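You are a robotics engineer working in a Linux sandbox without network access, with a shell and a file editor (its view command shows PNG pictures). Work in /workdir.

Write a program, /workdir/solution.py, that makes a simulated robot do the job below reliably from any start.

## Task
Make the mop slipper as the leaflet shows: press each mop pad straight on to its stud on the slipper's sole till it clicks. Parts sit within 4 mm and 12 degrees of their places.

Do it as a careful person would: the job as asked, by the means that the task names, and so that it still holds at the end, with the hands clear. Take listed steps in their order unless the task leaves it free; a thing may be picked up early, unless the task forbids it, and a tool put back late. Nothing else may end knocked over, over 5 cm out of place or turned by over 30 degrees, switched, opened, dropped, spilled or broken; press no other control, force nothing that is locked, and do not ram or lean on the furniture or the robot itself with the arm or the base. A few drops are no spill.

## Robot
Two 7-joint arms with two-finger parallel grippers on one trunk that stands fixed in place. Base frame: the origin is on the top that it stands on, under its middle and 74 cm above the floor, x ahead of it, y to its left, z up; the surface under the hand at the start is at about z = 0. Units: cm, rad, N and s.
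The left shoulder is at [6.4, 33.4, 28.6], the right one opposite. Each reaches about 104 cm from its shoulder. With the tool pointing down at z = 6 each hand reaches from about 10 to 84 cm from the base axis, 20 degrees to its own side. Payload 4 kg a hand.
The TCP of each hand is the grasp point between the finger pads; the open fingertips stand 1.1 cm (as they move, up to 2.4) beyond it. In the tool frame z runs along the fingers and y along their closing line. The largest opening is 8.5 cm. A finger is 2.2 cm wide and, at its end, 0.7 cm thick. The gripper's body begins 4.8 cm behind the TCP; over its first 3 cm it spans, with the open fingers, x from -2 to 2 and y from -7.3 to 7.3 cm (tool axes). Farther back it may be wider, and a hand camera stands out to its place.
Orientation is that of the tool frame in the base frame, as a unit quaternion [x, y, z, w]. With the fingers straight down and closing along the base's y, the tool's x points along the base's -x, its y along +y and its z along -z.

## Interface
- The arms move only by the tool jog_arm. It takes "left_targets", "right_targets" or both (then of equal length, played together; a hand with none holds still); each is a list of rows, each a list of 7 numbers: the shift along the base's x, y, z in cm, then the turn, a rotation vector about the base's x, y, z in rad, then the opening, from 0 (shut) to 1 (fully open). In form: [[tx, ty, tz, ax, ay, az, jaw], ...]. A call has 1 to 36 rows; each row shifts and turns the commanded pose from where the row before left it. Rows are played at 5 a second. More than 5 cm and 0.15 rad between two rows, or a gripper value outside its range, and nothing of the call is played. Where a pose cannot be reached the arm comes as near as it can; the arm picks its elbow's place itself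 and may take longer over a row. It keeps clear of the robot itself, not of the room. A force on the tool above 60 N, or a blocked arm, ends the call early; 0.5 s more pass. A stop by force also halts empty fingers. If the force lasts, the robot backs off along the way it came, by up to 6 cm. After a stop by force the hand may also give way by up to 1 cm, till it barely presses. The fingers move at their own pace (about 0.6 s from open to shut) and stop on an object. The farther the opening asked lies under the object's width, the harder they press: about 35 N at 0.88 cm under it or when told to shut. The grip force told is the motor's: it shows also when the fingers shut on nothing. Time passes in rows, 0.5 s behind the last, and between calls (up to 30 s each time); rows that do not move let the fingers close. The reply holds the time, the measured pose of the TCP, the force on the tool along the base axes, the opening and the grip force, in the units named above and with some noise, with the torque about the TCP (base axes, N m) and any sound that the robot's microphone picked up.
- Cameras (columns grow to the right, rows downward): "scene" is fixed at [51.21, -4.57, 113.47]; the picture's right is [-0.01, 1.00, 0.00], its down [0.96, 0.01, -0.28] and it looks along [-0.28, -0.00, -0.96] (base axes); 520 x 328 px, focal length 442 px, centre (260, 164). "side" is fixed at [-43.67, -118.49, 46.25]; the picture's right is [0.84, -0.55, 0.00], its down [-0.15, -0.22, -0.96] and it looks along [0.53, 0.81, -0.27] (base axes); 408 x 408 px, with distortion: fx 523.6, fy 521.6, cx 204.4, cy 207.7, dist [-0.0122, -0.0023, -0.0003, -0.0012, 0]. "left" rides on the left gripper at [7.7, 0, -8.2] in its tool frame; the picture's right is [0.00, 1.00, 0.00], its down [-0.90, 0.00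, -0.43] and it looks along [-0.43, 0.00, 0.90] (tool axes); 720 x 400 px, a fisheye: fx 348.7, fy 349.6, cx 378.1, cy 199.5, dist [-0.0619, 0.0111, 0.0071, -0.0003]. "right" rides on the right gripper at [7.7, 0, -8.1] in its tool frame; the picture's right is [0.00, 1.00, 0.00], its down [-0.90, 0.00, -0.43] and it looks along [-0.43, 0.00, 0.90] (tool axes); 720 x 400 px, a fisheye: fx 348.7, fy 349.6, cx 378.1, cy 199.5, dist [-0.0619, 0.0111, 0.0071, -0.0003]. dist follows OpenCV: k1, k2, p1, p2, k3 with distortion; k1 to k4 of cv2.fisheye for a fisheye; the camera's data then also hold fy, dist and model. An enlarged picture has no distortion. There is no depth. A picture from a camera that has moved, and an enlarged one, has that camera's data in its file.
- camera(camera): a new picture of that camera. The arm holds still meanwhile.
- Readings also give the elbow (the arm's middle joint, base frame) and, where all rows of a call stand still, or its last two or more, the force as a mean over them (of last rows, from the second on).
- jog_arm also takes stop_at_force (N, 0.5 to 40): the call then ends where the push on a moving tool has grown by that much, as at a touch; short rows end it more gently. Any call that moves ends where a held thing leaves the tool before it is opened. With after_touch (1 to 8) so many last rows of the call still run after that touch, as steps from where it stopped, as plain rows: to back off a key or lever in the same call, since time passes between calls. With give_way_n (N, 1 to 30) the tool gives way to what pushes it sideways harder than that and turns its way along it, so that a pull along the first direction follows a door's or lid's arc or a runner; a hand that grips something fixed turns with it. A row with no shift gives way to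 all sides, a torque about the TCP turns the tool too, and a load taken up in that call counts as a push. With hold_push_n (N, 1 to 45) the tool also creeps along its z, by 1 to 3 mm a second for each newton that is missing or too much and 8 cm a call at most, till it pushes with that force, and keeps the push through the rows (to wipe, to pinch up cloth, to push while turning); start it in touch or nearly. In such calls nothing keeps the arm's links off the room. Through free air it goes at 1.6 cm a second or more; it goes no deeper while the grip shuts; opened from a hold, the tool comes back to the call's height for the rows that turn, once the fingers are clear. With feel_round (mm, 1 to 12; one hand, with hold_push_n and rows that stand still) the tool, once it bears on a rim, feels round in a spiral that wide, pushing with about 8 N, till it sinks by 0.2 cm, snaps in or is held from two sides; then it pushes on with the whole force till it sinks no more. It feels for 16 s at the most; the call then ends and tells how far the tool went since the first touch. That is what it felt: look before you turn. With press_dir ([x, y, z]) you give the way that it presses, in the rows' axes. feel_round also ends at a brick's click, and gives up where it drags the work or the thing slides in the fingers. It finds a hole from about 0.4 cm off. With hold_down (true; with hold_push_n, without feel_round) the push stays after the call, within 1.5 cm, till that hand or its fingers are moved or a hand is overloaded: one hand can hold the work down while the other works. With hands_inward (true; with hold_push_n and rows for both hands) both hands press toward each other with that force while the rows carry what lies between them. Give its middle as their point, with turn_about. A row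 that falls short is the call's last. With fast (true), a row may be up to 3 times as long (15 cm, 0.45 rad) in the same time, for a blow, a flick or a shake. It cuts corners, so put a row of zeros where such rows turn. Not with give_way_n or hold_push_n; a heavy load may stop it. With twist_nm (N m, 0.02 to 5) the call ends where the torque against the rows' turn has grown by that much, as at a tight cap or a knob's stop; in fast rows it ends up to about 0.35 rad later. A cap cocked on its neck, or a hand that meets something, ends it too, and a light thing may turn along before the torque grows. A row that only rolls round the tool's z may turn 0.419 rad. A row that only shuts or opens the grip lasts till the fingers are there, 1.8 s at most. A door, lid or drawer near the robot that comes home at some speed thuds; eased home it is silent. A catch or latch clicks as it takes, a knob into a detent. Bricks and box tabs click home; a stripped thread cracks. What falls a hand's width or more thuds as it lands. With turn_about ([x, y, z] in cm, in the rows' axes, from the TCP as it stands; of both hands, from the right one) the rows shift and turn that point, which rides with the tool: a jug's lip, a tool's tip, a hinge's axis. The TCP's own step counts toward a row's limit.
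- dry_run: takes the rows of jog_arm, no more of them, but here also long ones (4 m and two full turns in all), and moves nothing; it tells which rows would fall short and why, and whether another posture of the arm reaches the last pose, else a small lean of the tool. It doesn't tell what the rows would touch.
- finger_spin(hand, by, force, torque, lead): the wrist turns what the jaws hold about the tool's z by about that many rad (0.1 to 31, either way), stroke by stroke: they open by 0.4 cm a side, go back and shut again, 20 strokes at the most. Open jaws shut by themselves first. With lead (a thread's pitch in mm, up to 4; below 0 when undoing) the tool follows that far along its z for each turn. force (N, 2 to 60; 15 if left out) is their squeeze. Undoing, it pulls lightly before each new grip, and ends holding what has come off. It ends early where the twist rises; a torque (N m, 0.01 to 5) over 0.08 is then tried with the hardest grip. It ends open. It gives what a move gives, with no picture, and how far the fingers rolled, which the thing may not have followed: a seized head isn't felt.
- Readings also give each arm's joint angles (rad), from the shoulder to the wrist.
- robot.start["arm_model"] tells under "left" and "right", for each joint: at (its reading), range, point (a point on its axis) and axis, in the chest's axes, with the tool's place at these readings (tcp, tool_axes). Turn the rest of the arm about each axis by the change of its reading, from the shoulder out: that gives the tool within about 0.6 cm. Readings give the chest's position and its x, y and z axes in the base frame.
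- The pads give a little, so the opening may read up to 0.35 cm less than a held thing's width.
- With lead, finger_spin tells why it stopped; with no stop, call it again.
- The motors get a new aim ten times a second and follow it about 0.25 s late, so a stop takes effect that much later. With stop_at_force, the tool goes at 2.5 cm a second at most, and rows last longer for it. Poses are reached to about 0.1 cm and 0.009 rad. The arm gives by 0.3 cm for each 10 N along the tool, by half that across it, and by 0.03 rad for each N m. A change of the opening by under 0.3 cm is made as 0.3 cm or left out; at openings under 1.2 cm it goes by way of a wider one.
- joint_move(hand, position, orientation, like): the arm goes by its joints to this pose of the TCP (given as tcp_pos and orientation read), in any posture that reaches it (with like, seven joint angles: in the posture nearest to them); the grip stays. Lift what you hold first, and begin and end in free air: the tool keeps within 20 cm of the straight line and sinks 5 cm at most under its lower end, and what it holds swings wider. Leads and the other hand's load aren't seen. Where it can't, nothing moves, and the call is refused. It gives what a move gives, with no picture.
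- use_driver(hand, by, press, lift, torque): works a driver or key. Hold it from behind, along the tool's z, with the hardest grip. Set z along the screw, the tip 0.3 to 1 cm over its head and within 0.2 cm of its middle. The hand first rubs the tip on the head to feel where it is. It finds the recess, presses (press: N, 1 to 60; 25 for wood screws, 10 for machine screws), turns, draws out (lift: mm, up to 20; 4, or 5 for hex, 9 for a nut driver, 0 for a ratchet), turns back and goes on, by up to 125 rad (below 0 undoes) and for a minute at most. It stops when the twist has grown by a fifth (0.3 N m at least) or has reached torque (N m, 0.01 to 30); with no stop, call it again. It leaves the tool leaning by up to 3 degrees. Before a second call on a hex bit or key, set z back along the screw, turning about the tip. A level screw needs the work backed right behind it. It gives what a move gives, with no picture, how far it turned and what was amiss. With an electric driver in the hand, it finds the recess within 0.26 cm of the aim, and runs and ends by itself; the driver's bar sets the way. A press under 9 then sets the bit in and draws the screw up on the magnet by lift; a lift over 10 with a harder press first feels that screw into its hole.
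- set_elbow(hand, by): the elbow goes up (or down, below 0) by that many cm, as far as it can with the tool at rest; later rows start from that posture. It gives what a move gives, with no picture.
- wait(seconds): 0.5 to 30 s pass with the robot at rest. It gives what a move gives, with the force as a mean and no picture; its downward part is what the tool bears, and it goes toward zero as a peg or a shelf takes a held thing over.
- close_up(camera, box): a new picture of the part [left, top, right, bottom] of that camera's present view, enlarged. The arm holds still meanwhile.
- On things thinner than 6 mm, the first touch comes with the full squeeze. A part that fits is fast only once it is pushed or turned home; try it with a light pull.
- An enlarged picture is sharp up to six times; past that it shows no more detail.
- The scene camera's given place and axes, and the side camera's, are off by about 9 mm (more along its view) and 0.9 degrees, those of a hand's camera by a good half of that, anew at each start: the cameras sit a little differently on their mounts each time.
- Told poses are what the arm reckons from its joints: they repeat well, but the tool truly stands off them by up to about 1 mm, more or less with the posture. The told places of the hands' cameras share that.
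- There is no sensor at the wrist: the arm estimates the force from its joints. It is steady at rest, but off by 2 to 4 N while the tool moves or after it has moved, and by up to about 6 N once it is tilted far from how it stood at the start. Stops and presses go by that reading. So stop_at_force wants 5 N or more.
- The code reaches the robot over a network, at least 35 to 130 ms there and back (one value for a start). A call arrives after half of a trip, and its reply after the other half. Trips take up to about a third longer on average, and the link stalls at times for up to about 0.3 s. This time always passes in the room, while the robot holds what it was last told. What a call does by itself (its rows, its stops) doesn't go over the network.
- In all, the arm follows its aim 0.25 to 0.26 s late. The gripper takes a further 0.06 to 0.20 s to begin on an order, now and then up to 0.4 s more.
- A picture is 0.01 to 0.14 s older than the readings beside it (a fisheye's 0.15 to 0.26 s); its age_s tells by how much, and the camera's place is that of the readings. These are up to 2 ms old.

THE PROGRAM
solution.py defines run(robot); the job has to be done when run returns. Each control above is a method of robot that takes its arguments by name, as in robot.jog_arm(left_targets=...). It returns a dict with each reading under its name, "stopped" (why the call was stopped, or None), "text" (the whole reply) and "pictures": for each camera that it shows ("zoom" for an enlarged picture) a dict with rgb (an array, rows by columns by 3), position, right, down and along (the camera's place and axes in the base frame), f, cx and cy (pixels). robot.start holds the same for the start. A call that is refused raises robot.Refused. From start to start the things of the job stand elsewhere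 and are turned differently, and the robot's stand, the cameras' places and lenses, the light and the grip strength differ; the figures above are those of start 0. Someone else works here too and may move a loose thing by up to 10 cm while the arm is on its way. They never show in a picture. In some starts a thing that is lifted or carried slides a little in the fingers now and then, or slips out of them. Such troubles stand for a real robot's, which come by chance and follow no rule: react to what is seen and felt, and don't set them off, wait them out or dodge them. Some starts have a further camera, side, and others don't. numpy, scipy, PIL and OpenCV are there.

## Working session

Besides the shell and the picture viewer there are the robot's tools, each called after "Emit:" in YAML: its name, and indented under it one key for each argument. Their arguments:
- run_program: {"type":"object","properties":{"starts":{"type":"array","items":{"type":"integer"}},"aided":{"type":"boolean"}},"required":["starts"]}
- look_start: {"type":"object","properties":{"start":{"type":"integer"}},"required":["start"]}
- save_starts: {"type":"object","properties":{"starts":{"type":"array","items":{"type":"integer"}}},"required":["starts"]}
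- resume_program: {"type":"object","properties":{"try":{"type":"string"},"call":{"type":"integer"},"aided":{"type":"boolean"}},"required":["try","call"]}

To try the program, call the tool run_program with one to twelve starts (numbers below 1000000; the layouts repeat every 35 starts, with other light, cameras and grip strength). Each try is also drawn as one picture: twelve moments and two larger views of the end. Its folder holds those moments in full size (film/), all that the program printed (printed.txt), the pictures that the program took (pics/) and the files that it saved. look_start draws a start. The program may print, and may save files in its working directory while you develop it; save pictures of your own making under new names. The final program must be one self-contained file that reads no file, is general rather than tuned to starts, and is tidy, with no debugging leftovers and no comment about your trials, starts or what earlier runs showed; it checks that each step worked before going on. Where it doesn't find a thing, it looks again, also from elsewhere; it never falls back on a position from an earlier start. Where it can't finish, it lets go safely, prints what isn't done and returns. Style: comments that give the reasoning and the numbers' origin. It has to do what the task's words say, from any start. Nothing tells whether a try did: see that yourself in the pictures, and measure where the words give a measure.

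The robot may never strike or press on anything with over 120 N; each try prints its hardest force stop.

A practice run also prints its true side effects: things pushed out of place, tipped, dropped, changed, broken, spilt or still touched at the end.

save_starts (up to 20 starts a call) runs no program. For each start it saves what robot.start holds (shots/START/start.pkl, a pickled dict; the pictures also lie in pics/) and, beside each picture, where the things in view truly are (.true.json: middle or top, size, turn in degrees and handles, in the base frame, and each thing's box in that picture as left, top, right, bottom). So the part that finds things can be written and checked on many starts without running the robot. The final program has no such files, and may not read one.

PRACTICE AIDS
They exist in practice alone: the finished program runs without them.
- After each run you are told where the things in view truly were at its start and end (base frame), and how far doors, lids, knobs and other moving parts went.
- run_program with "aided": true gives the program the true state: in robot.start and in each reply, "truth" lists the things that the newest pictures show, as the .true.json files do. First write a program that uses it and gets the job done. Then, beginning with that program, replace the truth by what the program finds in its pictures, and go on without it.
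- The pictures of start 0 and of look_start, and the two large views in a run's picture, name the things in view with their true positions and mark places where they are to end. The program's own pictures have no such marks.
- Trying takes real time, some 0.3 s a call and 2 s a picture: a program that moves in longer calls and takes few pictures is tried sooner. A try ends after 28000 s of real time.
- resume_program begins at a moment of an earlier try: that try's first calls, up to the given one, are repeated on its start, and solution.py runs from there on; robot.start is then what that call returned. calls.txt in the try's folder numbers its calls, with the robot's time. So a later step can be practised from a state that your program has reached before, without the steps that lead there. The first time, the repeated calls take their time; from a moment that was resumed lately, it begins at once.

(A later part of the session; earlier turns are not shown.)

View /tmp/s733.png

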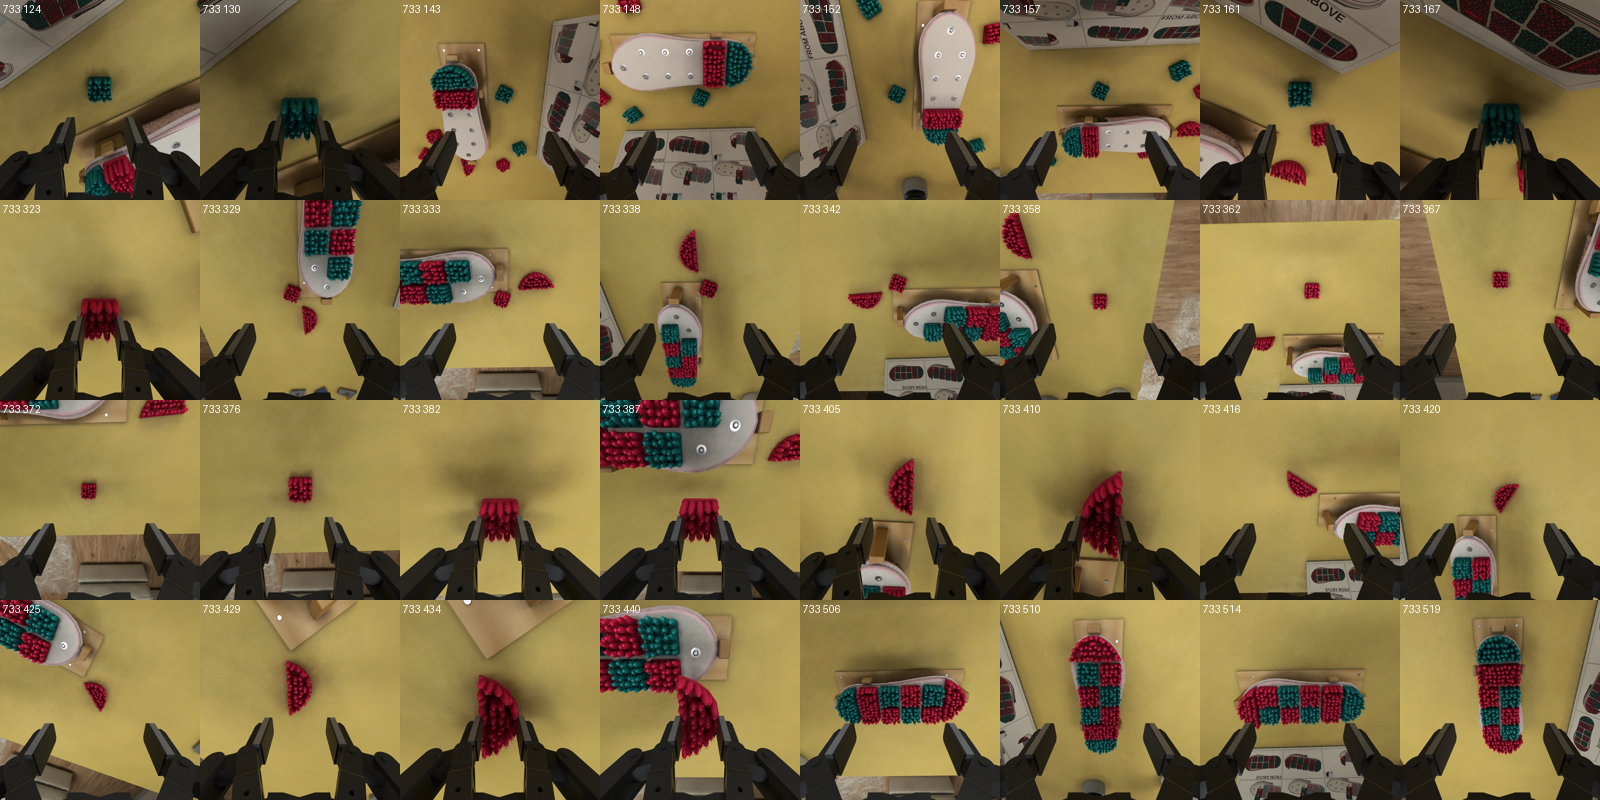

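View /tmp/s719.png

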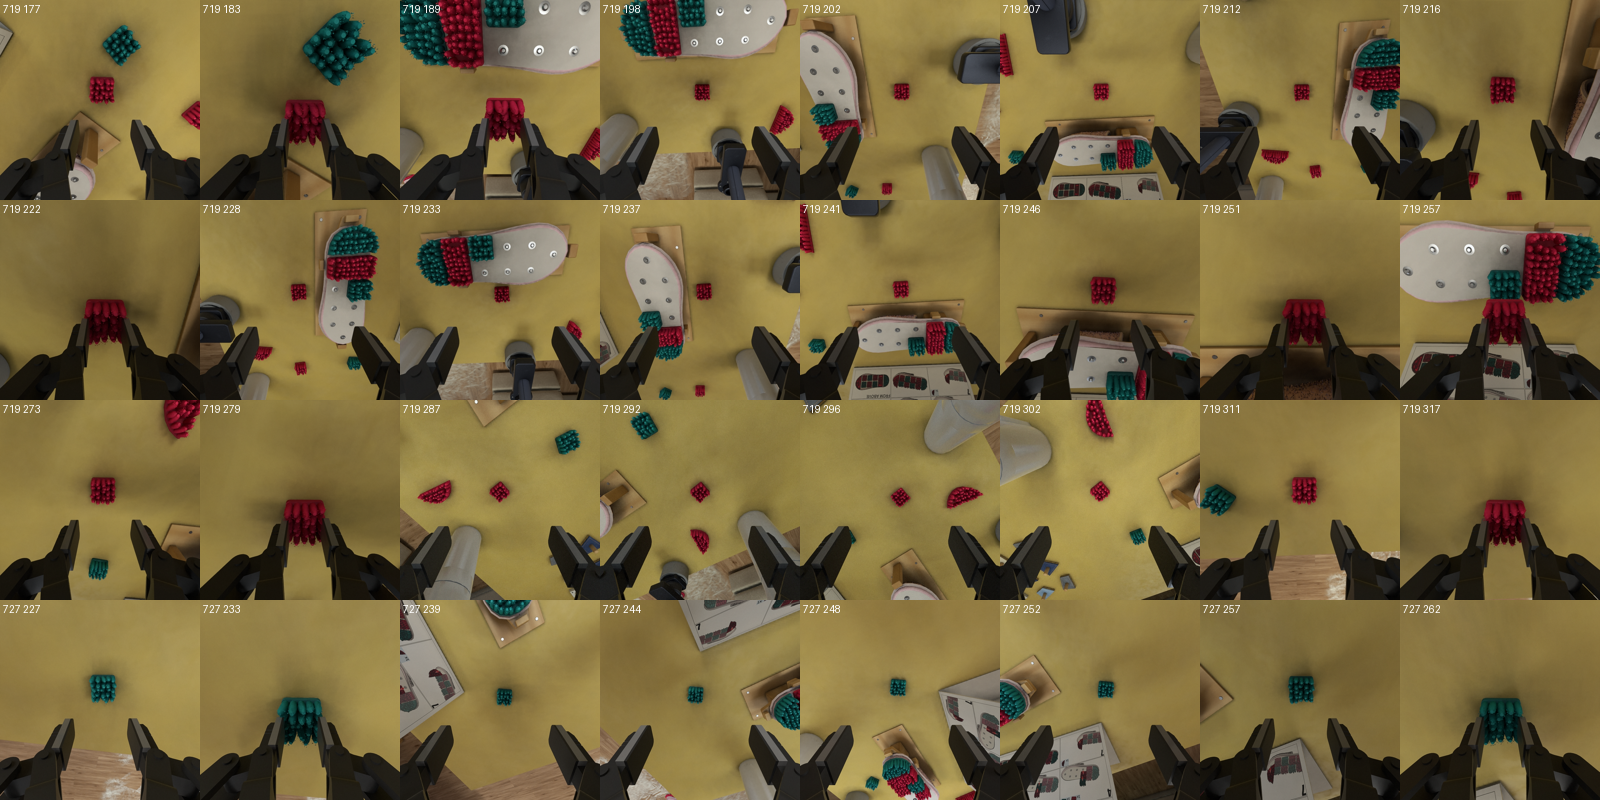

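View /tmp/s721.png

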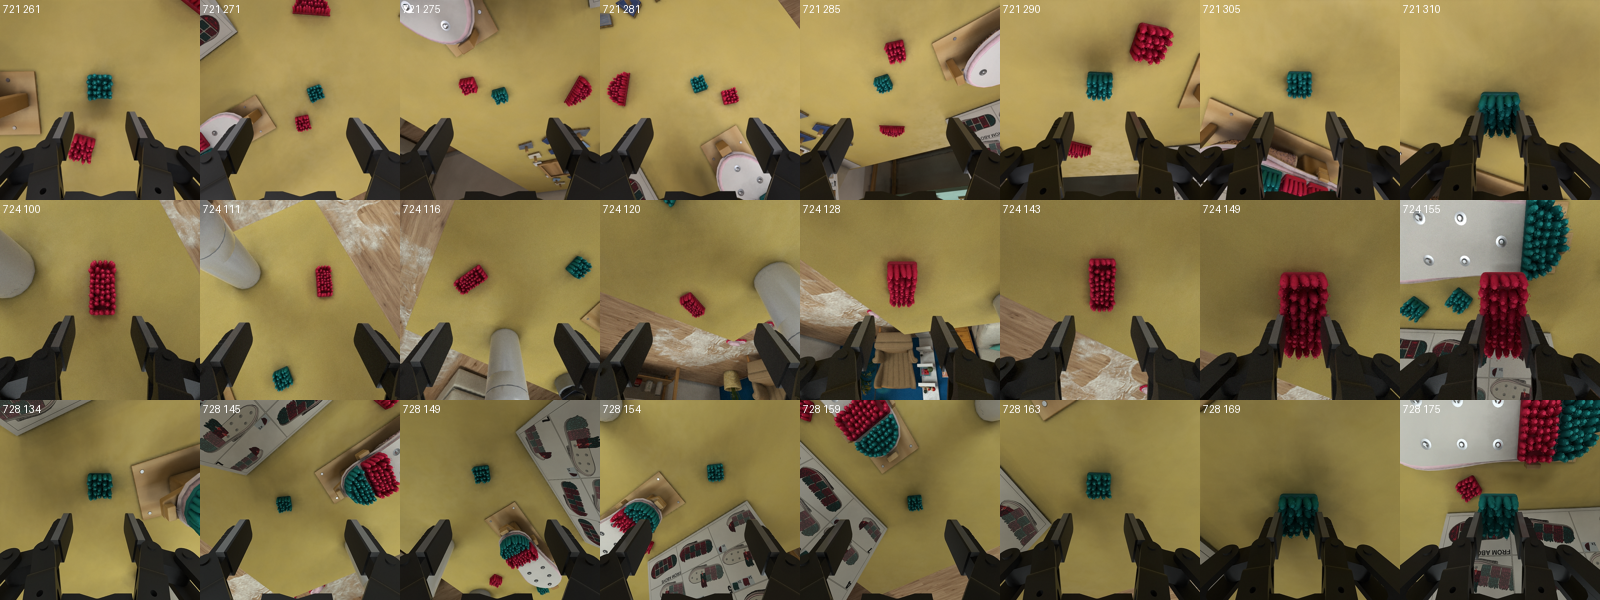

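```bash
cd /workdir; cmp solution.py runs/029_start733/solution.py && echo identical; grep -nE "open\(|imwrite|pickle|truth|np\.(load|save)|print\(" solution.py; awk 'length>120' solution.py | wc -l
```

```text
identical
1632:                self.reopen(number)
1634:    def reopen(self, number):
1642:                self.reopen(number)
1718:            print("Stopped:", trouble)
1720:        print("Not done:", SLOTS[number])
0
```

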